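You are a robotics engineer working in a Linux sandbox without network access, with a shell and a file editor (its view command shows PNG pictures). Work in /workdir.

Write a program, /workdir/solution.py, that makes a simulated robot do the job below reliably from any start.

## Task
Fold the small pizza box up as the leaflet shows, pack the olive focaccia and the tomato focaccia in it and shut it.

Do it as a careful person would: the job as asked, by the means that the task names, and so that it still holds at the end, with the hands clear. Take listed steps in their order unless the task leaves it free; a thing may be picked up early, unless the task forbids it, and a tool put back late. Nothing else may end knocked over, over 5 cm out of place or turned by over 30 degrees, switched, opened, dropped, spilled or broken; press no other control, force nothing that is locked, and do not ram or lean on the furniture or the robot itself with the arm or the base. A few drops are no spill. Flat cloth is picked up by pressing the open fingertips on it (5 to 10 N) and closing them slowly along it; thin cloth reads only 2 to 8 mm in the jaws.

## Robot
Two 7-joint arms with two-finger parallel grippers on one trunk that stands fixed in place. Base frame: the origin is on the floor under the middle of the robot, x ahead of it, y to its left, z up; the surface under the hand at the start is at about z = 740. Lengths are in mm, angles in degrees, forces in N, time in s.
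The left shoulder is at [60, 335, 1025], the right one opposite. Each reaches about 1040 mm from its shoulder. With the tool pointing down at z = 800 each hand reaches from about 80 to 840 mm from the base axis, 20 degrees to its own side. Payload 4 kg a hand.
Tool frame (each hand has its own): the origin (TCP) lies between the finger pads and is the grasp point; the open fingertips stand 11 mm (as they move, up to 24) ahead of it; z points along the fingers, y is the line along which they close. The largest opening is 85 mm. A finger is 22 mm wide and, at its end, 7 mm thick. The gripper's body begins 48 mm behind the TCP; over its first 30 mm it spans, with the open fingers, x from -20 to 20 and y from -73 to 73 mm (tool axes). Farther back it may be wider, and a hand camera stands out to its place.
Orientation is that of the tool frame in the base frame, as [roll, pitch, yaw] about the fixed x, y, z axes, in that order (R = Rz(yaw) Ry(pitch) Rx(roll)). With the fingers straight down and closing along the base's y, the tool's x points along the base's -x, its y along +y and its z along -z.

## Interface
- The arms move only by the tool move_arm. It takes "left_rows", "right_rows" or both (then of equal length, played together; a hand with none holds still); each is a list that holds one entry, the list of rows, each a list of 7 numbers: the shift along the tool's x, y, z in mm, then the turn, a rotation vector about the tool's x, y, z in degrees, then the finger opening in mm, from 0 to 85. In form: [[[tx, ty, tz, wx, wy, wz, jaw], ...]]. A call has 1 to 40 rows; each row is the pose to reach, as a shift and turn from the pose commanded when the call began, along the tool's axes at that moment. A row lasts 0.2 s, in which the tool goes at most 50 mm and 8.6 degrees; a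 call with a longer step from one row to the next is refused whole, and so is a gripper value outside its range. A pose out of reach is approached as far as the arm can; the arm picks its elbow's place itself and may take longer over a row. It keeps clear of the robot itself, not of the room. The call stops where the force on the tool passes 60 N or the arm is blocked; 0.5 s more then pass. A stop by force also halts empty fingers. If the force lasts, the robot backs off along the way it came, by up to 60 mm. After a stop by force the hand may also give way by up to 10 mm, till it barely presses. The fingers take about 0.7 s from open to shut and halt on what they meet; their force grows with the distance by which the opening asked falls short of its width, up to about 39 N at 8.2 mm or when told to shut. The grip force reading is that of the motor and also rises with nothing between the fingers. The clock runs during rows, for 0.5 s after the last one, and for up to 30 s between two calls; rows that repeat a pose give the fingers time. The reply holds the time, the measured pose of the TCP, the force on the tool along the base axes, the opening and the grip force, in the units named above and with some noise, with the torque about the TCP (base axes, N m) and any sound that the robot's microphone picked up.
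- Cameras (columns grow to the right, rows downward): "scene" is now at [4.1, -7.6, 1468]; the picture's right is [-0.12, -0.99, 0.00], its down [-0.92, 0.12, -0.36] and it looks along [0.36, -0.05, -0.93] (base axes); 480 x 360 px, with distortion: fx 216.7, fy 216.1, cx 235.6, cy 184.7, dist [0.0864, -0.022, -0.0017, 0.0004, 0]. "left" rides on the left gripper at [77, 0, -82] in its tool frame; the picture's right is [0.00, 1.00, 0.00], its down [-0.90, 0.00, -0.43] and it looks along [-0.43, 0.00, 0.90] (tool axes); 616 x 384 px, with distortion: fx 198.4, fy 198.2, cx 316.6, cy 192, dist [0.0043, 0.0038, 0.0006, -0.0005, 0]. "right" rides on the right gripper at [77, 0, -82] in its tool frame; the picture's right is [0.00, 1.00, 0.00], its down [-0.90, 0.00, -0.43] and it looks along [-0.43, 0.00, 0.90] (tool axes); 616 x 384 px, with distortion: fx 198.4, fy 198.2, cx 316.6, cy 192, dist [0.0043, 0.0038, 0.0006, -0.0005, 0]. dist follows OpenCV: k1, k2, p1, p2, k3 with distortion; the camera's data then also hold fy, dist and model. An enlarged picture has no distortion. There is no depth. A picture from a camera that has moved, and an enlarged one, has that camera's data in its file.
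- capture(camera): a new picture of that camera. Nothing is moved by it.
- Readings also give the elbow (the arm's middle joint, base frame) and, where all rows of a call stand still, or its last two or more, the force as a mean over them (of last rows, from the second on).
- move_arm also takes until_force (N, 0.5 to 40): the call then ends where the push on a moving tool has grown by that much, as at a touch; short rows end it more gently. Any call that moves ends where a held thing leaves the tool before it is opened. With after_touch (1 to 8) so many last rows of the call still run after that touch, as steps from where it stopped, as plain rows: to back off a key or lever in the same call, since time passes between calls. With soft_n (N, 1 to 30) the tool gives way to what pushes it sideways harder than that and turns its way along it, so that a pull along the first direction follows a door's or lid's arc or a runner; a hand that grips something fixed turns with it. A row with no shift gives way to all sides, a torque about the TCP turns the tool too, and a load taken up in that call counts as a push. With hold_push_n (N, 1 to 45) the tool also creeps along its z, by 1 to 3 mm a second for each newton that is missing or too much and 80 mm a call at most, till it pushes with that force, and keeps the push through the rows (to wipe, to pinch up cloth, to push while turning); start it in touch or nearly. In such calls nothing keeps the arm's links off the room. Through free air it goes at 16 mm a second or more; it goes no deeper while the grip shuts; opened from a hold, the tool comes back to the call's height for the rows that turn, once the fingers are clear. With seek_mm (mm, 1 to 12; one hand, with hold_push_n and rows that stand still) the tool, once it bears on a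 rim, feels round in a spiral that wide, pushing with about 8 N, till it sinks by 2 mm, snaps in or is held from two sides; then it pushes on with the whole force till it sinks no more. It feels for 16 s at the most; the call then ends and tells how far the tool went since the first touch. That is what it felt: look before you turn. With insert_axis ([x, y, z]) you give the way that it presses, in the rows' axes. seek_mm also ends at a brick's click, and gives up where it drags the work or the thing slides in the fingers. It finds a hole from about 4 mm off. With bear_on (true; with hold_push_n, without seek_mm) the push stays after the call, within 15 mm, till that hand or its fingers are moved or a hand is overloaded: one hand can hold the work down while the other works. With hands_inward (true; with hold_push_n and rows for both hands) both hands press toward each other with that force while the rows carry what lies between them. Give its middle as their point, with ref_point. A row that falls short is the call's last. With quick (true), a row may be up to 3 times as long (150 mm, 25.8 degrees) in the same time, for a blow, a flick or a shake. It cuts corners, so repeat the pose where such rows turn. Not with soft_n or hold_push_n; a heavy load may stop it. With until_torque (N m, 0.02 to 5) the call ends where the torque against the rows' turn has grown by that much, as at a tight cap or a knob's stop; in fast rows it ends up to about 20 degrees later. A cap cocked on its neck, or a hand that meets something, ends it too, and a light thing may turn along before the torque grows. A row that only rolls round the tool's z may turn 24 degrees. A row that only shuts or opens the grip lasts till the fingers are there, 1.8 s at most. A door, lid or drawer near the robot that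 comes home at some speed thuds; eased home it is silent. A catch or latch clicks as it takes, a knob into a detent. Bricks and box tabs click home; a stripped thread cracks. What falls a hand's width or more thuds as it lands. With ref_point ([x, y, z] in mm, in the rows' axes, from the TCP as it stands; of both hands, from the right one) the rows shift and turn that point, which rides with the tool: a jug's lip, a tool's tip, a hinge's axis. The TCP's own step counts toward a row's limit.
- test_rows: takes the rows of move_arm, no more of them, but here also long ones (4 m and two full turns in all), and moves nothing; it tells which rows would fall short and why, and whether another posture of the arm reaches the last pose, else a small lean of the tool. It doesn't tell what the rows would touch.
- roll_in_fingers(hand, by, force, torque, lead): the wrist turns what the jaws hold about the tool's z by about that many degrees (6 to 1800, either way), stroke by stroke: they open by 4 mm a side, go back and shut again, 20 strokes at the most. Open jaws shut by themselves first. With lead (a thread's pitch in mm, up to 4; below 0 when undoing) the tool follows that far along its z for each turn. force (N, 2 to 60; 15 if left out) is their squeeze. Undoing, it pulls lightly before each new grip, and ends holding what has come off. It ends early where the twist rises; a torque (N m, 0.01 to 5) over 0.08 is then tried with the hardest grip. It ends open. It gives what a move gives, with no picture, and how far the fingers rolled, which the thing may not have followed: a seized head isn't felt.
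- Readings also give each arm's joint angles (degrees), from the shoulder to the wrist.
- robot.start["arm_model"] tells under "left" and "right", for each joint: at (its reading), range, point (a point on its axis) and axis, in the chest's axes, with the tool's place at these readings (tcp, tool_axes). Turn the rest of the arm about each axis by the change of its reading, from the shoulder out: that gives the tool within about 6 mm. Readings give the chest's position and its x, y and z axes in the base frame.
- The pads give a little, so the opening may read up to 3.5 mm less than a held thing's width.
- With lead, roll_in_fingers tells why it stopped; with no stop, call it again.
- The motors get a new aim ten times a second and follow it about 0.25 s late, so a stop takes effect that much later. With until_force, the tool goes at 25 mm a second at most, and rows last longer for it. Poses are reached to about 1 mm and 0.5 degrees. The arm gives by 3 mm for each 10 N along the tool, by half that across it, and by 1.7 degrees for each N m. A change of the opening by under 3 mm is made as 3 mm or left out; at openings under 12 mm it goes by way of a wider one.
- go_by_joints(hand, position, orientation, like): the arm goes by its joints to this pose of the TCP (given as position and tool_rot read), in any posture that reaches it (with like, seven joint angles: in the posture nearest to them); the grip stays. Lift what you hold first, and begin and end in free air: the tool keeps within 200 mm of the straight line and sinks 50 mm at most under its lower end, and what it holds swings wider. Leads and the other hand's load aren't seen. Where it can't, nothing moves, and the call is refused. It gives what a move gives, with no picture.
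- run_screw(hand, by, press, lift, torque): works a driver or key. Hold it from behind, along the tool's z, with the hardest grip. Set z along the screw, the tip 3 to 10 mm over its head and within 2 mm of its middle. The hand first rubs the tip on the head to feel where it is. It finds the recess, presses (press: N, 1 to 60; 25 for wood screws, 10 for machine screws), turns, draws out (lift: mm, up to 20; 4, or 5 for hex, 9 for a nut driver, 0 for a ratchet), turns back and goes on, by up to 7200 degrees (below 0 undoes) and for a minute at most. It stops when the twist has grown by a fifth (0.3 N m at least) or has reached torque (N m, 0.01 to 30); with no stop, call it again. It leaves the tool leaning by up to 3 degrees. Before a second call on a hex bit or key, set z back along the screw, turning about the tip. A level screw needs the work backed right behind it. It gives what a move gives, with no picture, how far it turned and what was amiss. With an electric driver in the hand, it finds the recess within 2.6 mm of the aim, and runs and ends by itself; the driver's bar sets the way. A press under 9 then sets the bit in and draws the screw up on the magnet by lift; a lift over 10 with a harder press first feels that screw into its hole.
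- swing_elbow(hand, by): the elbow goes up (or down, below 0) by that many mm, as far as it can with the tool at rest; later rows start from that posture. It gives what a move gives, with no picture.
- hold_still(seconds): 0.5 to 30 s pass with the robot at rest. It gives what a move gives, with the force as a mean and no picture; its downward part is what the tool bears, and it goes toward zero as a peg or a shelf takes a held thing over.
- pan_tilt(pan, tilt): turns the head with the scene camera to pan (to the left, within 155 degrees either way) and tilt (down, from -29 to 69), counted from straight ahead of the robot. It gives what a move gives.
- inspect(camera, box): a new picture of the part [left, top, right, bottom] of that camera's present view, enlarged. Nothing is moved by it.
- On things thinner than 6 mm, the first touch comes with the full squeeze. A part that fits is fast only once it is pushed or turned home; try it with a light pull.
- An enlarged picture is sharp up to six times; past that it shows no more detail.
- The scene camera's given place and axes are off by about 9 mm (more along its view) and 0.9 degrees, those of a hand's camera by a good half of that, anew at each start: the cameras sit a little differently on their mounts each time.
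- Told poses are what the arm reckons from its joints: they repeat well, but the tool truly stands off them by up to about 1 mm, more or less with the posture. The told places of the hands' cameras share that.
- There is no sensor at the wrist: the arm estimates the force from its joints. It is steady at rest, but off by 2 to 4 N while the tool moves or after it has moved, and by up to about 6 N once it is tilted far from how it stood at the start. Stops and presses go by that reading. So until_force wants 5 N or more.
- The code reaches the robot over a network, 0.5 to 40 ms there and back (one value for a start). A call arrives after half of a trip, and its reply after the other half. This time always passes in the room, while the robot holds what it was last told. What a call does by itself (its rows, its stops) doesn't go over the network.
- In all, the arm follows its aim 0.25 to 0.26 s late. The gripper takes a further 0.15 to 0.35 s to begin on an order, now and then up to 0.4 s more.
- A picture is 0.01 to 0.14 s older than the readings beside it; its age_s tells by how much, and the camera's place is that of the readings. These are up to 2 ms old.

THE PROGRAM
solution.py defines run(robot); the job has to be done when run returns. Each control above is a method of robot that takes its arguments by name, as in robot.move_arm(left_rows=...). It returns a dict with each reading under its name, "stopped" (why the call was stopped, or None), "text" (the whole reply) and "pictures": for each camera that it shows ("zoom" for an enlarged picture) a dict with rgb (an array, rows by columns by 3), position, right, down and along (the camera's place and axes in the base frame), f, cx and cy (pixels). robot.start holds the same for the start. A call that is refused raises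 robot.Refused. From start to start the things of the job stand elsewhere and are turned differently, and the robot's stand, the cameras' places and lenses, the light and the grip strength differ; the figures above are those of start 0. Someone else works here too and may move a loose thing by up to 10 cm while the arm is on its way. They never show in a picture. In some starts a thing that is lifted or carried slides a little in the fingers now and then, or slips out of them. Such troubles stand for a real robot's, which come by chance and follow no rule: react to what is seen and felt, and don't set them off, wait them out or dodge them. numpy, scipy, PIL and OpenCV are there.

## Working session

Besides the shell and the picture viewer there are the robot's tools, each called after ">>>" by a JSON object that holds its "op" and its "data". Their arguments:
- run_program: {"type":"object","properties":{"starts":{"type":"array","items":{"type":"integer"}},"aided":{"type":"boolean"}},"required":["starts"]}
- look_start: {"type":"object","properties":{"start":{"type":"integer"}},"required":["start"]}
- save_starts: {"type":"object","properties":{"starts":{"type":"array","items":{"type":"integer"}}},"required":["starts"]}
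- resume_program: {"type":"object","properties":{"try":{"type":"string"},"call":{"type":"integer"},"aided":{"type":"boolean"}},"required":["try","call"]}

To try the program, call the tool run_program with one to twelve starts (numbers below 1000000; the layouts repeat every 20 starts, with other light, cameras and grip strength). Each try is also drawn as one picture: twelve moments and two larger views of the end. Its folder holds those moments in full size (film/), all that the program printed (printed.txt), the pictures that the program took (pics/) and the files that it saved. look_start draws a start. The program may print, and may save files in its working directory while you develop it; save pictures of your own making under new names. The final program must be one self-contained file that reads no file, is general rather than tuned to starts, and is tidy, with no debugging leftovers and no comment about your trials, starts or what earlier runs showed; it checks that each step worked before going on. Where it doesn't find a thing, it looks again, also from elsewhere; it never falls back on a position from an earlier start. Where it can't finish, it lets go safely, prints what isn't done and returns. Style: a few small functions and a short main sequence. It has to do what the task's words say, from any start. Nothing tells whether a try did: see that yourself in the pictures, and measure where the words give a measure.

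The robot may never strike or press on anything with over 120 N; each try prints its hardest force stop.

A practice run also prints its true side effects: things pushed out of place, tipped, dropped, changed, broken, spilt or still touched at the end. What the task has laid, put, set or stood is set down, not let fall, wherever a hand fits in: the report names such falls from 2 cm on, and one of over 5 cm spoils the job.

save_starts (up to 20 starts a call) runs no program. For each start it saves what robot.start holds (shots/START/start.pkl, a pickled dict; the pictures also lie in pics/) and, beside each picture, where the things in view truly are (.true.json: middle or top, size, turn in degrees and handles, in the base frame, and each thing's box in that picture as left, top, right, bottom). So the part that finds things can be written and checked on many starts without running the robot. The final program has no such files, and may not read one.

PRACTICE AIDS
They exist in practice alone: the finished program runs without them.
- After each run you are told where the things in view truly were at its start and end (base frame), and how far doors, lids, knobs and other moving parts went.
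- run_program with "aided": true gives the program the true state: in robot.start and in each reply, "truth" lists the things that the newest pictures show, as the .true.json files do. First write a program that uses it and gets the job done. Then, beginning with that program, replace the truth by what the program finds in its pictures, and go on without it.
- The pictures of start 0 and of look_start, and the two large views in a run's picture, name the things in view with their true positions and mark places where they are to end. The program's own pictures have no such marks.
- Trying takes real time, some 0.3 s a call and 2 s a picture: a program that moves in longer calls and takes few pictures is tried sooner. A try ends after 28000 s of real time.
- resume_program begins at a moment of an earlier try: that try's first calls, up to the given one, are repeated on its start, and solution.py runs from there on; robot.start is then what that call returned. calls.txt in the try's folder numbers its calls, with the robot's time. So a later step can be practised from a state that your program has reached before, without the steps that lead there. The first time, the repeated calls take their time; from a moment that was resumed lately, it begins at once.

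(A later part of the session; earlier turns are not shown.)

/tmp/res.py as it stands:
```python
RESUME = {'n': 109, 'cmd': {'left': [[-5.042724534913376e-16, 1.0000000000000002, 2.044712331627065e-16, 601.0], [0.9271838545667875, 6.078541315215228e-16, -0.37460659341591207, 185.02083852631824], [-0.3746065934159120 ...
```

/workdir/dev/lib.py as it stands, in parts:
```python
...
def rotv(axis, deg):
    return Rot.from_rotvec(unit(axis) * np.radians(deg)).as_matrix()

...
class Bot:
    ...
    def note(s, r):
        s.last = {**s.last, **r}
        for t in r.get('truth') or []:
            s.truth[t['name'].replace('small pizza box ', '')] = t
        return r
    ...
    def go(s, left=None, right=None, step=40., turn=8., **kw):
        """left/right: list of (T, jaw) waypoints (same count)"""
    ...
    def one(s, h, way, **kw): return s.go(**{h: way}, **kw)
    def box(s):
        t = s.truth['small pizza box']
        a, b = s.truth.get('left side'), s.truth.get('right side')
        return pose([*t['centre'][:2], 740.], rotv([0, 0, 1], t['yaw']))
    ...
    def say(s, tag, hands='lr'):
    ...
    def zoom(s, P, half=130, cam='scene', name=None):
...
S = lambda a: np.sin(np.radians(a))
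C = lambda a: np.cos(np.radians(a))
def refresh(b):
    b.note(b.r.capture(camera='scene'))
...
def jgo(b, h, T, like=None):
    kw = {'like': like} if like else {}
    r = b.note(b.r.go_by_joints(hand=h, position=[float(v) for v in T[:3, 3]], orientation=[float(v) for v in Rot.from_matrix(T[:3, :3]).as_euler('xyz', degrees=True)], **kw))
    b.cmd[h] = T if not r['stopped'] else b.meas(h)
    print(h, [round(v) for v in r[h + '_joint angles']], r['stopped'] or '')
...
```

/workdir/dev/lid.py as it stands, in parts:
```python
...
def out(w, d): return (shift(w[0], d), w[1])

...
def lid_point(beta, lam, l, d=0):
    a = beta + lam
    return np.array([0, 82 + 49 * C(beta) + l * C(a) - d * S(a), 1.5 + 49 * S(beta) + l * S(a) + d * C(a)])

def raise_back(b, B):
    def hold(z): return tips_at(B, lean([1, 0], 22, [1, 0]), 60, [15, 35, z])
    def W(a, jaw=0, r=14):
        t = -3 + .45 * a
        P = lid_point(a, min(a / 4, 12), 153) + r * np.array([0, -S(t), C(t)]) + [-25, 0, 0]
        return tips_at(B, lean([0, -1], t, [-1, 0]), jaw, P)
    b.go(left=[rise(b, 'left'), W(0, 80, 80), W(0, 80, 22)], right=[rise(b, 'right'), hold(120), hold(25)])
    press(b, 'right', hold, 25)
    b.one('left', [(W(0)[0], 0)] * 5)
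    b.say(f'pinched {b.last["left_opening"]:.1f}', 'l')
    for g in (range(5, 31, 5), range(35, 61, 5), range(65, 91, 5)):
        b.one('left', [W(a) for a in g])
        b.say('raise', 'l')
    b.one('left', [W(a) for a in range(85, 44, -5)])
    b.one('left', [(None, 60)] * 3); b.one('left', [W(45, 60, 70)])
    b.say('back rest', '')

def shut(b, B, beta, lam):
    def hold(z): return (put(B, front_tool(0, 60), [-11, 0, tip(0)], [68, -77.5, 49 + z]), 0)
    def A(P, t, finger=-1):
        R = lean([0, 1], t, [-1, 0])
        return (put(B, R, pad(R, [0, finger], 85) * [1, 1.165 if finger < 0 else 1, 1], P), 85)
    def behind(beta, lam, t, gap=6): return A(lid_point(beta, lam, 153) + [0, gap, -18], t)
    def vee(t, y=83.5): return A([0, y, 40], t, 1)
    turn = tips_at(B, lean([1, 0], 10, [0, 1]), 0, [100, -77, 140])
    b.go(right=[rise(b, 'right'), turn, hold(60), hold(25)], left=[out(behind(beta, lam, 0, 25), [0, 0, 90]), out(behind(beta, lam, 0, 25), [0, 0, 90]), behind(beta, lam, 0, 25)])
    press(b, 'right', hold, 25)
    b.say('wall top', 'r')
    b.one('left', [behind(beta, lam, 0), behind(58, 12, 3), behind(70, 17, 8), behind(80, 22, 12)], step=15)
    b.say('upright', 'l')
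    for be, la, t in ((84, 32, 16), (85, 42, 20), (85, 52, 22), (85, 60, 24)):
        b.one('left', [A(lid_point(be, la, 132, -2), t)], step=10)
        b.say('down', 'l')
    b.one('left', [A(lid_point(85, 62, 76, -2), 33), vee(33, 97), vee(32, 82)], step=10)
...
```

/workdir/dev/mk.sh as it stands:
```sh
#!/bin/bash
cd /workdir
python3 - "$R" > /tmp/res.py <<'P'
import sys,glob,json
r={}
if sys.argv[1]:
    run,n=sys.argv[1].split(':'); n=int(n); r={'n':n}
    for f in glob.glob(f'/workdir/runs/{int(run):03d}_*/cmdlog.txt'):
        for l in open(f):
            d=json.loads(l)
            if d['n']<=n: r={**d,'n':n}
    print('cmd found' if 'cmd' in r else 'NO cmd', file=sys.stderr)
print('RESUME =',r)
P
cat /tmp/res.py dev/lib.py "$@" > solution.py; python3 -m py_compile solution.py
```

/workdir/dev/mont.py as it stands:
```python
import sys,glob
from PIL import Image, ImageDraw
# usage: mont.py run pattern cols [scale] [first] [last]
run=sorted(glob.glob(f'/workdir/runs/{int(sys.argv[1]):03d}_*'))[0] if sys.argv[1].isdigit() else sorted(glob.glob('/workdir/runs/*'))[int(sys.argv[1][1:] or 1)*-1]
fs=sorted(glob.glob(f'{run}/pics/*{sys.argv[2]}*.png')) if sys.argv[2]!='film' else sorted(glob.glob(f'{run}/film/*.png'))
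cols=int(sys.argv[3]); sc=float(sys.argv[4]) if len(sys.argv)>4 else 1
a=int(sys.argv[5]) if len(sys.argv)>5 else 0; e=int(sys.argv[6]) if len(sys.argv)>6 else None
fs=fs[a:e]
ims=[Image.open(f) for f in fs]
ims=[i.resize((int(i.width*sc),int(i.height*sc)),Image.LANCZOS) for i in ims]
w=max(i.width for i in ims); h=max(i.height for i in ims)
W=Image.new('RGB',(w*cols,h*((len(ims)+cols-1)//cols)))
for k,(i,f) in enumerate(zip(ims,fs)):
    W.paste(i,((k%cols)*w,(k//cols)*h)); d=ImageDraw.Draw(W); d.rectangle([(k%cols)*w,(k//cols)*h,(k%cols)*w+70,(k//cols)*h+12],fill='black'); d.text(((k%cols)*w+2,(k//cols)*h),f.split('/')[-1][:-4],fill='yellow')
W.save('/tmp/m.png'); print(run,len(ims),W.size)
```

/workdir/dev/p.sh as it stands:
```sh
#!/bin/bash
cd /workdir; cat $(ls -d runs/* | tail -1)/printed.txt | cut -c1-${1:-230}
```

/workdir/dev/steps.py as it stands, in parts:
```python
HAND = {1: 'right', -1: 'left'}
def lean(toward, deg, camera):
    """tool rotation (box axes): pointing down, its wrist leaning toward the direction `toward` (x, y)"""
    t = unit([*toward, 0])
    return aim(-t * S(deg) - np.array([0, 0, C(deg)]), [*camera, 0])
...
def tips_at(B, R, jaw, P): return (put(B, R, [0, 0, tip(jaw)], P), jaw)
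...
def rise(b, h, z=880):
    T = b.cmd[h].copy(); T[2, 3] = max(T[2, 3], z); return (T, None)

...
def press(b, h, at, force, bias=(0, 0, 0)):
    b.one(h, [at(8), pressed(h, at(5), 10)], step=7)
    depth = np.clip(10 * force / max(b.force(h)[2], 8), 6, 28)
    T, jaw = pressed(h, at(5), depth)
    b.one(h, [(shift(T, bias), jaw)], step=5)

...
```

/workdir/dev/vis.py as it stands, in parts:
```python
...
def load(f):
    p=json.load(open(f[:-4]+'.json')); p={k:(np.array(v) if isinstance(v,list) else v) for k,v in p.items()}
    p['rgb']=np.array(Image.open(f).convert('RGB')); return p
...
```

>>> {"op": "resume_program", "data": {"try": "035_start8", "call": 109, "aided": true}}

```text
start 8: the program ran to its end; ended at 389 s after 74 calls; force stops 0; side effects: pizza lid is still touched; picture: runs/037_start8/film.png
truly, at the start (base frame, mm): small pizza box middle [515.0, 166.0, 741.0], turned -92.0 degrees; olive focaccia middle [566.0, -148.0, 758.0], turned 90.0 degrees; small pizza box inside top [517.0, 166.0, 743.0], turned -92.0 degrees; tomato focaccia middle [562.0, -64.0, 758.0], turned 94.0 degrees; focaccia board middle [564.0, -106.0, 744.0], turned 92.0 degrees; small pizza box left side middle [519.0, 280.0, 741.0], turned to 0.0 degrees (shut 90.0, open 0.0); small pizza box left front ear middle [412.0, 283.0, 741.0], turned to -0.0 degrees (shut 90.0, open 0.0); small pizza box front wall middle [409.0, 170.0, 741.0], turned to -0.0 degrees (shut 90.0, open 0.0); small pizza box wall top middle [381.0, 171.0, 741.0], turned to -0.0 degrees (shut 90.0, open 0.0); small pizza box left back ear middle [625.0, 276.0, 741.0], turned to 0.0 degrees (shut 90.0, open 0.0); small pizza box back wall middle [622.0, 162.0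, 741.0], turned to -0.0 degrees (shut 90.0, open 0.0); small pizza box inner wall middle [354.0, 172.0, 741.0], turned to 0.0 degrees (shut 90.0, open 0.0); small pizza box right side middle [511.0, 52.0, 741.0], turned to 0.0 degrees (shut 90.0, open 0.0); small pizza box right front ear middle [404.0, 56.0, 741.0], turned to -0.0 degrees (shut 90.0, open 0.0); small pizza box right back ear middle [617.0, 49.0, 741.0], turned to 0.0 degrees (shut 90.0, open 0.0); small yellow t-shirt middle [698.0, -411.0, 772.0], its own corners (two of the hem, then the upper outer ends) [[619.0, -415.0, 741.0], [691.0, -407.0, 741.0], [747.0, -509.0, 741.0], [643.0, -334.0, 741.0]], the middle of its top edge [782.0, -434.0, 745.0], 21% lying open
truly, at the end (base frame, mm): small pizza box middle [383.0, 137.0, 742.0], turned -89.0 degrees; olive focaccia middle [566.0, -148.0, 758.0], turned 90.0 degrees; small pizza box inside top [385.0, 137.0, 743.0], turned -89.0 degrees; tomato focaccia middle [562.0, -64.0, 758.0], turned 94.0 degrees; small pizza box lid flap middle [484.0, 139.0, 906.0], turned to 71.7 degrees (shut 90.0, open 0.0); small pizza box lid middle [508.0, 139.0, 825.0], turned to 85.3 degrees (shut 90.0, open 0.0); small pizza box wall top middle [305.0, 136.0, 790.0], turned to 94.9 degrees (shut 90.0, open 0.0); small pizza box left lid wing middle [488.0, 219.0, 827.0], turned to 103.5 degrees (shut 90.0, open 0.0); small pizza box inner wall middle [309.0, 136.0, 766.0], turned to 84.2 degrees (shut 90.0, open 0.0); small pizza box front wall middle [301.0, 136.0, 766.0], turned to 89.4 degrees (shut 90.0, open 0.0); small pizza box right lid wing middle [503.0, 37.0, 828.0], turned to 20.4 degrees (shut 90.0, open 0.0); small pizza box right front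 ear middle [306.0, 76.0, 766.0], turned to 89.6 degrees (shut 90.0, open 0.0); small pizza box left side middle [382.0, 226.0, 766.0], turned to 89.8 degrees (shut 90.0, open 0.0); small pizza box right side middle [385.0, 48.0, 766.0], turned to 89.9 degrees (shut 90.0, open 0.0); small pizza box left back ear middle [459.0, 200.0, 766.0], turned to 92.0 degrees (shut 90.0, open 0.0); small pizza box right back ear middle [470.0, 76.0, 766.0], turned to 74.1 degrees (shut 90.0, open 0.0)
truly, parts that move: small pizza box left side turns from 90 (shut) to 0 (open) degrees: 0 at the start, 0 to 89.8 on the way, 89.8 at the end; small pizza box left front ear turns from 90 (shut) to 0 (open) degrees: -0 at the start, -0 to -0 on the way, -0 at the end; small pizza box front wall turns from 90 (shut) to 0 (open) degrees: -0 at the start, -0 to 89.7 on the way, 89.4 at the end; small pizza box wall top turns from 90 (shut) to 0 (open) degrees: -0 at the start, -0 to 95.3 on the way, 94.9 at the end; small pizza box left back ear turns from 90 (shut) to 0 (open) degrees: 0 at the start, 0 to 155.6 on the way, 92 at the end; small pizza box back wall turns from 90 (shut) to 0 (open) degrees: -0 at the start, -0.1 to 24 on the way, 8.5 at the end; small pizza box inner wall turns from 90 (shut) to 0 (open) degrees: 0 at the start, 0 to 105 on the way, 84.2 at the end; small pizza box right side turns from 90 (shut) to 0 (open) degrees: 0 at the start, 0 to 91.6 on the way, 89.9 at the end
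LW=159 |r F=[-1,-2,5] e=[0,0,5]
120[deep 2] RLW=170 |r F=[-1,-2,6] e=[0,1,5]
121[deep -4] RLW=172 |r F=[-3,-5,10] e=[0,-2,7]
122[rest] RLW=92
   (left tool)
129[lifted] box=[402,149,742],-90,0 LLW=45
131[over] LLW=140 |l F=[-2,4,5] e=[0,1,4]
132[deep 8] LLW=164 |l F=[-1,4,5] e=[0,0,3]
133[deep 2] LLW=172 |l F=[-3,4,8] e=[0,1,4]
134[deep -4]  |l F=[1,6,8] e=[1,4,5]
135[waited]  |l F=[2,4,6] e=[2,2,4]
136[rest] LLW=104
   (left tool)
143[lifted] box=[402,147,741],-89,0 RBE=91 RS=92 FW=89 LF=53
145[over] box=[403,147,741],-89,0 LF=116 RBE=90 |l F=[2,2,3] e=[1,0,3]
146[rest] LF=59
150[pinched 3.2] box=[405,142,741],-90,0 LF=87 RBE=74 |l F=[5,2,0]
151[raise] LF=56 RBE=75 RS=89 BW=11 L=32 |l F=[-2,3,-2] e=[-3,1,-2]
152[raise] box=[407,144,748],-90,4 BW=15 IW=96 LBE=74 LS=88 L=64 LF=29 WT=83 |l F=[0,4,-20] e=[-2,1,-6]
153[raise] box=[387,148,753],-80,6 BW=24 FW=90 IW=105 LBE=78 LLW=103 L=76 LF=21 RBE=83 RLW=77 RS=88 WT=74 |l F=[28,10,-16] e=[10,4,5]
     TEXT ['the right wrist leant on something, up to 27 N']
156[back rest] box=[406,138,741],-89,0 BW=6 LBE=72 L=32 LF=45 RBE=74 RLW=73
   (left tool)
161[wall top] box=[396,137,742],-89,0 BW=4 IW=84 LS=90 L=29 LF=49 RS=90 WT=95 |r F=[2,1,35] e=[4,4,18]
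162[upright] box=[396,137,743],-89,1 BW=9 FW=89 L=87 LF=58 |l F=[2,2,2] e=[0,0,2]
163[down] BW=8 L=81 LF=54 |l F=[1,0,0] e=[-1,0,2]
164[down] box=[396,137,742],-89,0 BW=9 L=92 |l F=[6,0,3] e=[1,0,3]
165[down] BW=10 LBE=120 LLW=109 L=104 |l F=[2,0,2] e=[0,0,2]
166[down] LBE=137 LLW=116 L=115 RLW=68 |l F=[2,1,3] e=[-1,0,2]
167[vee] box=[396,137,741],-89,0 BW=0 LLW=117 L=122 LF=119 RLW=67 |l F=[9,0,12] e=[6,0,9]
168[hand off] box=[394,137,742],-89,0
171[flap]  |l F=[6,1,13] e=[5,0,9] |r F=[-1,1,0]
172[flap]  |l F=[6,1,13] e=[5,0,9] |r F=[-2,-1,1]
173[tuck] LBE=145 L=127 RLW=59 |l F=[3,0,12] e=[1,-1,7] |r F=[-1,0,1]
174[tuck] box=[394,137,741],-89,0 LBE=148 LLW=118 L=129 RLW=50 BW=1 |l F=[0,1,13] e=[0,-1,7] |r F=[-1,0,0]
175[tuck] BW=5 LBE=150 LLW=119 LF=120 RBE=79 RLW=38 |l F=[-4,2,17] e=[-3,0,8] |r F=[-2,0,1]
176[tuck] box=[398,137,741],-89,0 BW=10 LBE=153 LLW=120 RBE=85 RLW=17 |l F=[-6,0,16] e=[-3,-1,8] |r F=[-1,0,1]
177[tuck] box=[400,137,741],-89,0 BW=13 LBE=156 LLW=121 L=130 RBE=90 RLW=-4 |l F=[-6,2,16] e=[-4,-1,9] |r F=[-1,0,1]
178[flap off] LBE=155 LLW=122 LF=121 RBE=91 RLW=-8 |l F=[-6,2,16] e=[-4,-1,9]
179[left off] box=[384,137,742],-89,0 BW=8 LBE=92 LLW=104 L=86 LF=72 RBE=74 RLW=20
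180[pressed]  |r F=[-2,-1,1]
181[free] box=[383,137,742],-89,0 L=85
182[later]
```

```bash
cd /workdir
dev/p.sh | head -8; python3 dev/mont.py 037 film 4 0.5; ls runs/037_start8/film
```

```text
116[lifted] box=[401,149,742],-90,0 IW=89 LBE=72 LS=89 RBE=74 RLW=44 RS=89 WT=90
118[over] RLW=137 |r F=[-1,-3,4] e=[0,-1,4]
119[deep 8] RLW=159 |r F=[-1,-2,5] e=[0,0,5]
120[deep 2] RLW=170 |r F=[-1,-2,6] e=[0,1,5]
121[deep -4] RLW=172 |r F=[-3,-5,10] e=[0,-2,7]
122[rest] RLW=92
   (left tool)
129[lifted] box=[402,149,742],-90,0 LLW=45
/workdir/runs/037_start8 12 (1280, 600)
00_217s.png
01_220s.png
02_233s.png
03_247s.png
04_262s.png
05_285s.png
06_318s.png
07_335s.png
08_352s.png
09_362s.png
10_383s.png
11_389s.png
```

View /workdir/runs/037_start8/film.png

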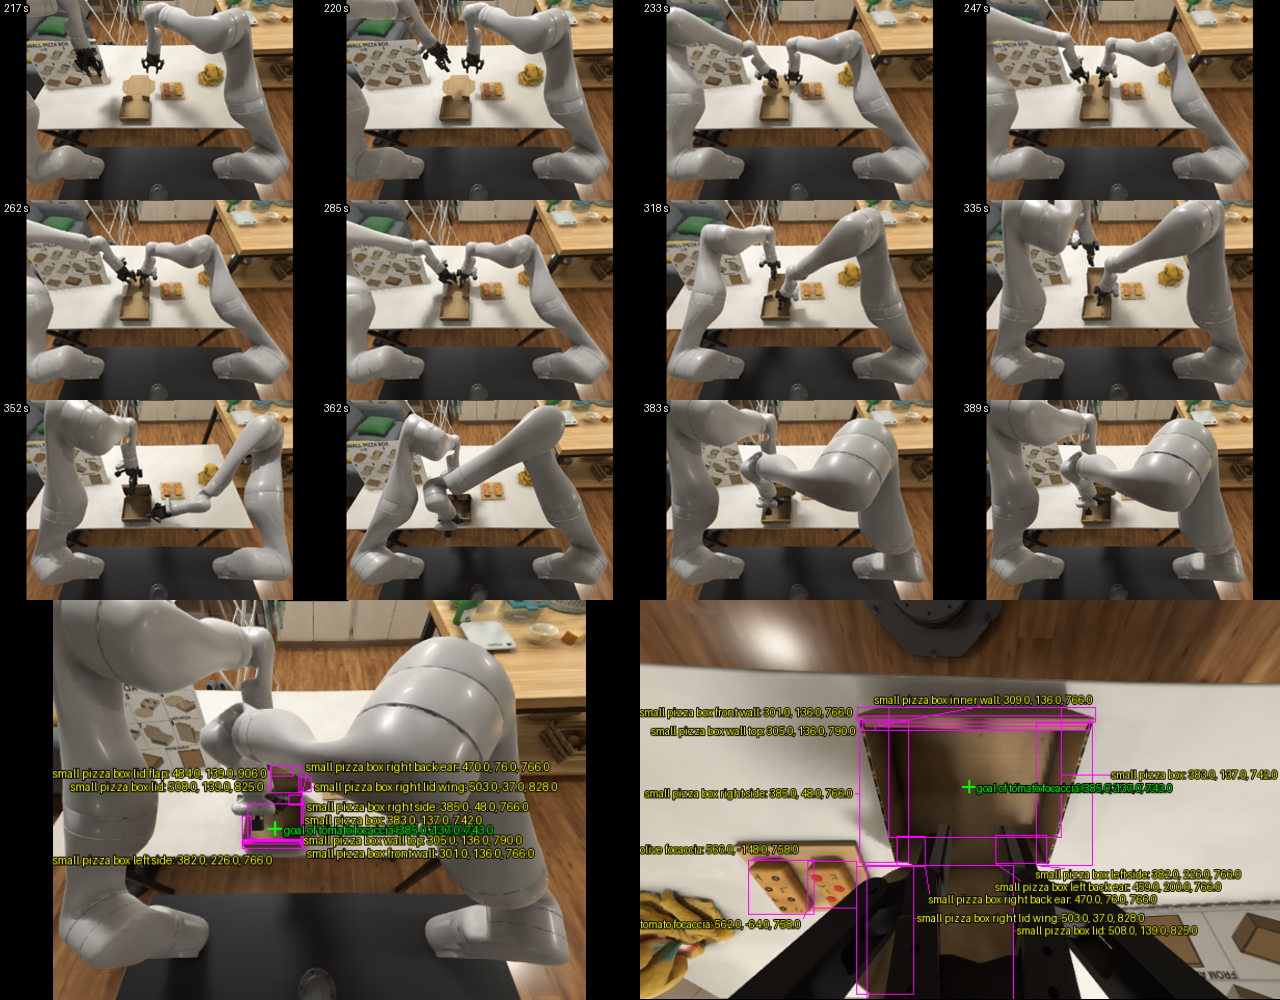

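```bash
cd /workdir; python3 - <<'E'
import re
s=open('dev/lid.py').read()
old=s[s.index('def raise_back'):s.index('def shut')]
new='''def back_ear(b, B, s, wait):
    h, o = HAND[s], HAND[-s]
    def W(a, z=22, r=42): return tips_at(B, lean([s, 0], 3, [0, 1]), 0, [s * (89 - r * S(a)), 78 + r * C(a), z])
    def hold(z): return tips_at(B, lean([-s, 0], 25, [-s, 0]), 40, [-s * 25, -25, z])
    b.go(**{h: [rise(b, h), W(45, 120), W(45)], o: [rise(b, o), hold(120), hold(25)]})
    press(b, o, hold, 15)
    b.one(h, [W(a) for a in range(60, 151, 15)], step=10)
    if wait: b.note(b.r.hold_still(seconds=wait))
    b.say('ear', h[0])
    b.one(h, [W(a) for a in (125, 100, 75, 55)] + [W(50, 90)], step=18)
    b.say('ear rest', '')

def raise_back(b, B):
    def hold(z): return tips_at(B, lean([1, -1], 25, [1, -1]), 30, [10, 15, z])
    def W(a, jaw=0, r=14):
        t = -3 + .4 * a
        P = lid_point(a, min(a / 4, 12), 153) + r * np.array([0, -S(t), C(t)]) + [-10, 0, 0]
        return tips_at(B, rotv([1, 0, 0], t) @ lean([-1, 0], 15, [-1, 0]), jaw, P)
    b.go(left=[rise(b, 'left'), W(0, 80, 80), W(0, 80, 22)], right=[rise(b, 'right'), hold(120), hold(25)])
    press(b, 'right', hold, 30)
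    b.one('left', [(W(0)[0], 0)] * 5)
    b.say(f'pinched {b.last["left_opening"]:.1f}', 'l')
    for g in (range(5, 21, 5), range(25, 41, 5), range(45, 66, 5), range(70, 91, 5)):
        b.one('left', [W(a) for a in g])
        b.say('raise', 'l')
        if b.truth['back wall']['now'] < g[-1] - 30: raise SystemExit
    b.note(b.r.hold_still(seconds=10))
    b.one('left', [W(a) for a in range(85, 49, -5)])
    b.one('left', [(None, 60)] * 3); b.one('left', [W(50, 60, 70)])
    b.say('back rest', '')

'''
s=s.replace(old,new).replace("press(b, 'right', hold, 25)\n    b.say('wall top'","press(b, 'right', hold, 20)\n    b.say('wall top'")
s=s.replace("turn = tips_at(B, lean([1, 0], 10, [0, 1]), 0, [100, -77, 140])","turn = tips_at(B, lean([1, 0], 10, [0, 1]), 0, [120, -90, 140])")
s=s.replace("b.go(right=[rise(b, 'right'), turn, hold(60), hold(25)]","b.go(right=[rise(b, 'right'), out(rise(b, 'right'), B[:3, :3] @ [100, -100, 0]), turn, hold(60), hold(25)]")
open('dev/lid.py','w').write(s)
E
cat > dev/m6.py <<'E'

def run(robot):
    b = Bot(robot)
    refresh(b)
    B = b.box()
    b.go(left=[rise(b, 'left')], right=[rise(b, 'right')])
    b.go(left=[tips_at(B, lean([-1, 0], 25, [-1, 0]), 40, [-60, 0, 140])], right=[tips_at(B, lean([1, 0], 3, [0, 1]), 0, [110, 100, 140])])
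    back_ear(b, b.box(), 1, 0)
    back_ear(b, b.box(), -1, 5)
    raise_back(b, b.box())
    shut(b, b.box(), b.truth['back wall']['now'], b.truth['lid']['now'])
    b.zoom((B @ [0, 0, 50, 1])[:3], 120)
E
R=37:146 dev/mk.sh dev/steps.py dev/lid.py dev/m6.py
```

```text
cmd found
```

>>> {"op": "resume_program", "data": {"try": "037_start8", "call": 146, "aided": true}}

```text
start 8: the program ran to its end; ended at 431 s after 54 calls; force stops 0; side effects: pizza inner is still touched; picture: runs/038_start8/film.png
truly, at the start (base frame, mm): small pizza box middle [515.0, 166.0, 741.0], turned -92.0 degrees; olive focaccia middle [566.0, -148.0, 758.0], turned 90.0 degrees; small pizza box inside top [517.0, 166.0, 743.0], turned -92.0 degrees; tomato focaccia middle [562.0, -64.0, 758.0], turned 94.0 degrees; focaccia board middle [564.0, -106.0, 744.0], turned 92.0 degrees; small pizza box left side middle [519.0, 280.0, 741.0], turned to 0.0 degrees (shut 90.0, open 0.0); small pizza box left front ear middle [412.0, 283.0, 741.0], turned to -0.0 degrees (shut 90.0, open 0.0); small pizza box front wall middle [409.0, 170.0, 741.0], turned to -0.0 degrees (shut 90.0, open 0.0); small pizza box wall top middle [381.0, 171.0, 741.0], turned to -0.0 degrees (shut 90.0, open 0.0); small pizza box left back ear middle [625.0, 276.0, 741.0], turned to 0.0 degrees (shut 90.0, open 0.0); small pizza box back wall middle [622.0, 162.0, 741.0], turned to -0.0 degrees (shut 90.0, open 0.0); small pizza box inner wall middle [354.0, 172.0, 741.0], turned to 0.0 degrees (shut 90.0, open 0.0); small pizza box right side middle [511.0, 52.0, 741.0], turned to 0.0 degrees (shut 90.0, open 0.0); small pizza box right front ear middle [404.0, 56.0, 741.0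], turned to -0.0 degrees (shut 90.0, open 0.0); small pizza box right back ear middle [617.0, 49.0, 741.0], turned to 0.0 degrees (shut 90.0, open 0.0); small yellow t-shirt middle [698.0, -411.0, 772.0], its own corners (two of the hem, then the upper outer ends) [[619.0, -415.0, 741.0], [691.0, -407.0, 741.0], [747.0, -509.0, 741.0], [643.0, -334.0, 741.0]], the middle of its top edge [782.0, -434.0, 745.0], 21% lying open
truly, at the end (base frame, mm): small pizza box middle [223.0, 137.0, 742.0], turned -89.0 degrees; olive focaccia middle [566.0, -148.0, 758.0], turned 90.0 degrees; small pizza box inside top [225.0, 137.0, 743.0], turned -89.0 degrees; tomato focaccia middle [562.0, -64.0, 758.0], turned 94.0 degrees; small pizza box lid middle [370.0, 139.0, 844.0], turned to 29.2 degrees (shut 90.0, open 0.0); small pizza box lid flap middle [386.0, 140.0, 932.0], turned to 55.3 degrees (shut 90.0, open 0.0); small pizza box left lid wing middle [353.0, 219.0, 854.0], turned to 103.3 degrees (shut 90.0, open 0.0); small pizza box right lid wing middle [355.0, 52.0, 854.0], turned to 81.3 degrees (shut 90.0, open 0.0); small pizza box back wall middle [323.0, 139.0, 757.0], turned to 39.6 degrees (shut 90.0, open 0.0); small pizza box left back ear middle [295.0, 200.0, 766.0], turned to 100.1 degrees (shut 90.0, open 0.0); small pizza box right back ear middle [303.0, 77.0, 766.0], turned to 87.6 degrees (shut 90.0, open 0.0); small pizza box left side middle [221.0, 226.0, 766.0], turned to 89.8 degrees (shut 90.0, open 0.0); small pizza box right side middle [224.0, 48.0, 766.0], turned to 90.2 degrees (shut 90.0, open 0.0); small pizza box wall top middle [144.0, 136.0, 790.0], turned to 94.9 degrees (shut 90.0, open 0.0); small pizza box inner wall middle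 [148.0, 136.0, 766.0], turned to 84.2 degrees (shut 90.0, open 0.0); small pizza box front wall middle [141.0, 136.0, 766.0], turned to 89.5 degrees (shut 90.0, open 0.0)
truly, parts that move: small pizza box left side turns from 90 (shut) to 0 (open) degrees: 0 at the start, 0 to 89.8 on the way, 89.8 at the end; small pizza box left front ear turns from 90 (shut) to 0 (open) degrees: -0 at the start, -0 to -0 on the way, -0 at the end; small pizza box front wall turns from 90 (shut) to 0 (open) degrees: -0 at the start, -0 to 89.5 on the way, 89.5 at the end; small pizza box wall top turns from 90 (shut) to 0 (open) degrees: -0 at the start, -0 to 95.2 on the way, 94.9 at the end; small pizza box left back ear turns from 90 (shut) to 0 (open) degrees: 0 at the start, 0 to 172 on the way, 100.1 at the end; small pizza box back wall turns from 90 (shut) to 0 (open) degrees: -0 at the start, -0.1 to 91 on the way, 39.6 at the end; small pizza box inner wall turns from 90 (shut) to 0 (open) degrees: 0 at the start, 0 to 89.4 on the way, 84.2 at the end; small pizza box right side turns from 90 (shut) to 0 (open) degrees: 0 at the start, 0 to 91.6 on the way, 90.2 at the end
153[ear] box=[400,144,741],-90,0 FW=90 IW=84 LBE=72 LLW=104 LS=90 LF=58 RBE=172 RLW=92 RS=91 WT=95 |r F=[-1,2,0] e=[0,2,1]
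154[ear rest] RBE=88
   (left tool)
160[ear] box=[397,143,741],-90,0 LBE=172 RLW=91 |l F=[0,0,1]
161[ear rest] LBE=101
165[pinched 3.2] box=[396,143,741],-90,0 LF=86 |l F=[-3,1,4] e=[-1,0,2]
166[raise] LF=69 BW=15 L=11 |l F=[-1,2,-2]
167[raise] BW=38 L=12 LF=53 |l F=[0,0,-1]
168[raise] BW=65 LF=37 RBE=89 |l F=[2,-1,-1]
169[raise] box=[396,143,741],-89,0 BW=90 L=10 LF=23 RBE=90 RLW=86 |l F=[0,-1,2] e=[0,-1,2]
173[back rest] BW=42 L=0 LF=48 RBE=88
   (left tool)
178[wall top] box=[383,141,742],-89,0 BW=38 LLW=103 LF=49 |r F=[1,0,29] e=[2,3,15]
179[upright] BW=88 FW=89 LF=54 RBE=90 L=6 |l F=[2,-2,0]
180[down] BW=90 FW=90 L=17 |l F=[3,1,2]
181[down] L=29 |l F=[1,0,3]
182[down] L=40 |l F=[2,0,3]
183[down] box=[383,141,741],-89,0 BW=91 FW=89 L=41 RBE=92 RLW=85 |l F=[7,0,17] e=[4,0,8]
184[vee] LBE=102 RBE=101 RLW=82 RS=90 |l F=[11,0,22] e=[7,0,11]
185[hand off] box=[243,139,741],-89,0 BW=47 LBE=101 L=19 RBE=88 RLW=81
188[flap]  |l F=[0,0,0] |r F=[-2,0,0]
189[flap]  |l F=[0,0,0] |r F=[-2,1,2]
190[tuck] box=[243,139,741],-89,1 BW=48 |l F=[2,0,1] |r F=[-1,1,1]
191[tuck] box=[242,138,741],-89,1 BW=50 |l F=[1,0,2] |r F=[0,1,1]
192[tuck] box=[242,138,741],-90,1 BW=52 |l F=[2,0,0] |r F=[0,0,0]
193[tuck] BW=54 L=20 |l F=[0,-1,1] |r F=[0,1,1]
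194[tuck] box=[241,138,741],-90,1 BW=56 |l F=[1,1,2] |r F=[0,1,1]
195[flap off] BW=55 |l F=[2,1,2]
196[left off] box=[242,138,742],-89,0 BW=39 L=37 LF=101
197[pressed] box=[230,138,782],-90,30 BW=34 LBE=100 L=67 LF=104 |r F=[-1,-1,3] e=[1,0,2]
198[free] box=[223,137,742],-89,0 BW=40 FW=90 L=29 LF=55
199[later]
```

```bash
cd /workdir; dev/p.sh | head -14
```

```text
153[ear] box=[400,144,741],-90,0 FW=90 IW=84 LBE=72 LLW=104 LS=90 LF=58 RBE=172 RLW=92 RS=91 WT=95 |r F=[-1,2,0] e=[0,2,1]
154[ear rest] RBE=88
   (left tool)
160[ear] box=[397,143,741],-90,0 LBE=172 RLW=91 |l F=[0,0,1]
161[ear rest] LBE=101
165[pinched 3.2] box=[396,143,741],-90,0 LF=86 |l F=[-3,1,4] e=[-1,0,2]
166[raise] LF=69 BW=15 L=11 |l F=[-1,2,-2]
167[raise] BW=38 L=12 LF=53 |l F=[0,0,-1]
168[raise] BW=65 LF=37 RBE=89 |l F=[2,-1,-1]
169[raise] box=[396,143,741],-89,0 BW=90 L=10 LF=23 RBE=90 RLW=86 |l F=[0,-1,2] e=[0,-1,2]
173[back rest] BW=42 L=0 LF=48 RBE=88
   (left tool)
178[wall top] box=[383,141,742],-89,0 BW=38 LLW=103 LF=49 |r F=[1,0,29] e=[2,3,15]
179[upright] BW=88 FW=89 LF=54 RBE=90 L=6 |l F=[2,-2,0]
```

```bash
cd /workdir
ls runs/038_start8/film; python3 - <<'E'
from PIL import Image
import glob
fs=sorted(glob.glob('/workdir/runs/038_start8/film/*.png'))[3:9]
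ims=[Image.open(f) for f in fs]; w,h=ims[0].size; print(w,h)
o=Image.new('RGB',(3*420,2*400))
for i,m in enumerate(ims): o.paste(m.crop((int(w*.2),int(h*.05),int(w*.7),int(h*.7))).resize((420,400),Image.LANCZOS),(i%3*420,i//3*400))
o.save('/tmp/m.png')
E
grep -E '^(16[0-9]|17[0-9]) ' runs/038_start8/calls.txt | tr '\n' ';'
```

```text
00_217s.png
01_228s.png
02_242s.png
03_285s.png
04_301s.png
05_311s.png
06_328s.png
07_347s.png
08_372s.png
09_408s.png
10_431s.png
11_431s.png
640 400
160 344.4 s hold_still;161 347.3 s move_arm;162 351.6 s move_arm;163 353.1 s move_arm;164 354.0 s move_arm;165 355.5 s move_arm;166 356.9 s move_arm;167 358.3 s move_arm;168 359.8 s move_arm;169 361.3 s move_arm;170 371.8 s hold_still;171 373.9 s move_arm;172 376.7 s move_arm;173 377.7 s move_arm;174 378.9 s move_arm;175 385.4 s move_arm;176 388.5 s move_arm;177 390.0 s move_arm;178 391.3 s move_arm;179 395.0 s move_arm;
```

View /tmp/m.png

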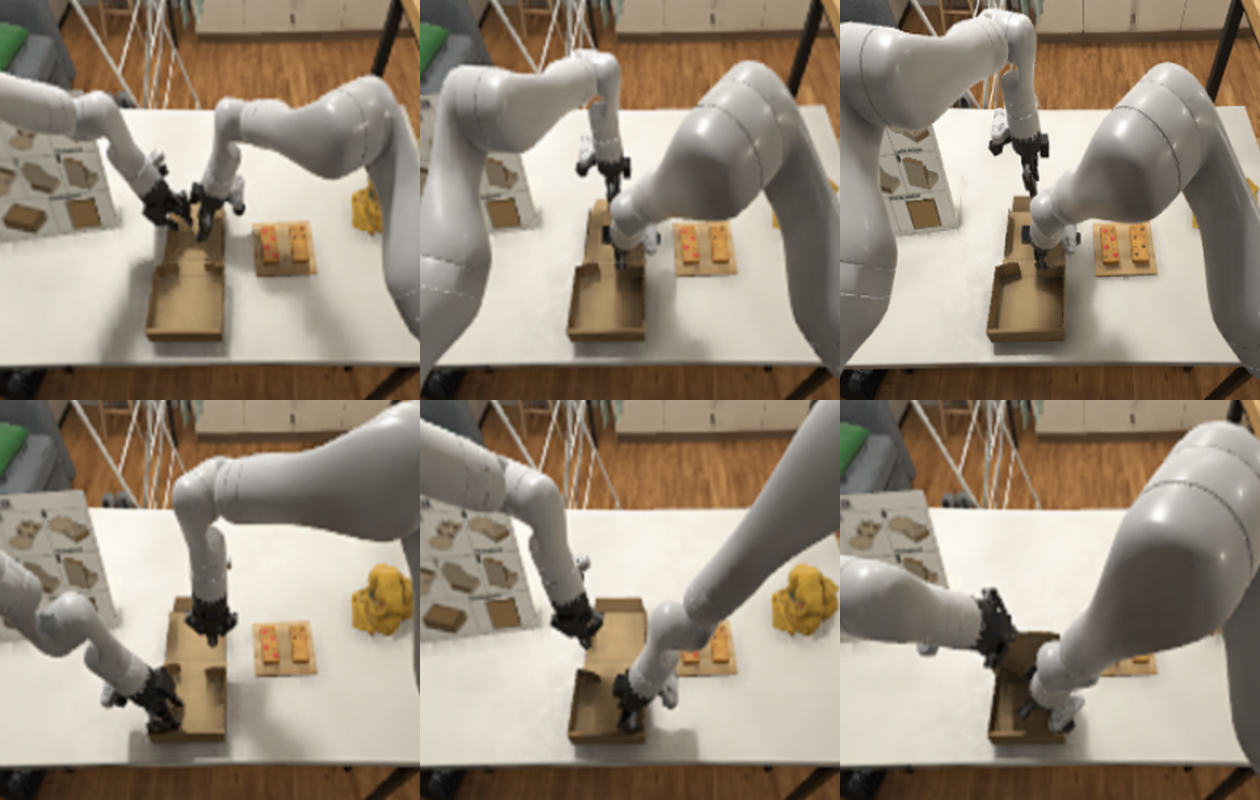

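```bash
cd /workdir; python3 - <<'E'
import json,glob
for n in (0,3,8):
    t=json.load(open(glob.glob(f'shots/{n}/pics/*scene.true.json')[0]))
    t=t if isinstance(t,list) else t.get('things',t)
    for x in t:
        if 'focaccia' in x['name']: print(n,{k:v for k,v in x.items() if k not in ('box',)})
E
cat > dev/e12.py <<'E'

def run(robot):
    b = Bot(robot); I = np.eye(4)
    for name, opens in (('olive focaccia', (48, 46, 45, 44)), ('tomato focaccia', (43, 42, 40, 37))):
        refresh(b)
        t = b.truth[name]; c = t['centre']; a = (t['yaw'] + 90 + 90) % 180 - 90
        R = lean([1, 0], 0, [C(a), S(a)])
        def W(z, jaw): return (tips_at(I, R, 46, [c[0], c[1], z])[0], jaw)
        if name[0] == 'o': jgo(b, 'right', W(900, 70)[0], [0, 30, 0, 90, 0, 60, -30 - a])
        b.one('right', [W(830, 70), W(756, 70)])
        for o in opens:
            b.one('right', [W(756, 54)] * 3); b.one('right', [W(756, o)] * 4)
            g = (b.last['right_opening'], b.last['right_grasp_force'])
            b.one('right', [W(771, o)] * 2); refresh(b)
            print(name[0], o, g, b.last['right_opening'], b.last['right_grasp_force'], 'z', b.truth[name]['centre'][2], {k: v for k, v in b.truth[name].items() if 'dent' in k or 'spoil' in k})
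            b.one('right', [W(756, o)] * 2)
        b.one('right', [W(756, 60)] * 3); b.one('right', [W(860, 60)])
    b.note(b.r.capture(camera='right'))
E
dev/mk.sh dev/steps.py dev/e12.py
```

```text
0 {'name': 'olive focaccia', 'centre': [357.0, -179.0, 758.0], 'size': [46.0, 110.0, 19.0], 'yaw': 36.0, 'tilt': 0, 'foot_top_z': [749.0, 768.0]}
0 {'name': 'tomato focaccia', 'centre': [423.0, -127.0, 758.0], 'size': [46.0, 110.0, 19.0], 'yaw': 40.0, 'tilt': 0, 'foot_top_z': [749.0, 768.0]}
0 {'name': 'focaccia board', 'centre': [390.0, -153.0, 744.0], 'size': [170.0, 160.0, 9.0], 'yaw': 38.0, 'tilt': 0, 'foot_top_z': [740.0, 749.0]}
3 {'name': 'olive focaccia', 'centre': [340.0, -131.0, 758.0], 'size': [46.0, 110.0, 19.0], 'yaw': 66.0, 'tilt': 0, 'foot_top_z': [749.0, 768.0]}
3 {'name': 'tomato focaccia', 'centre': [371.0, -53.0, 758.0], 'size': [46.0, 110.0, 19.0], 'yaw': 70.0, 'tilt': 0, 'foot_top_z': [749.0, 768.0]}
3 {'name': 'focaccia board', 'centre': [356.0, -92.0, 744.0], 'size': [170.0, 160.0, 9.0], 'yaw': 68.0, 'tilt': 0, 'foot_top_z': [740.0, 749.0]}
8 {'name': 'olive focaccia', 'centre': [566.0, -148.0, 758.0], 'size': [46.0, 110.0, 19.0], 'yaw': 90.0, 'tilt': 0, 'foot_top_z': [749.0, 768.0]}
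8 {'name': 'tomato focaccia', 'centre': [562.0, -64.0, 758.0], 'size': [46.0, 110.0, 19.0], 'yaw': 94.0, 'tilt': 0, 'foot_top_z': [749.0, 768.0]}
8 {'name': 'focaccia board', 'centre': [564.0, -106.0, 744.0], 'size': [170.0, 160.0, 9.0], 'yaw': 92.0, 'tilt': 0, 'foot_top_z': [740.0, 749.0]}
```

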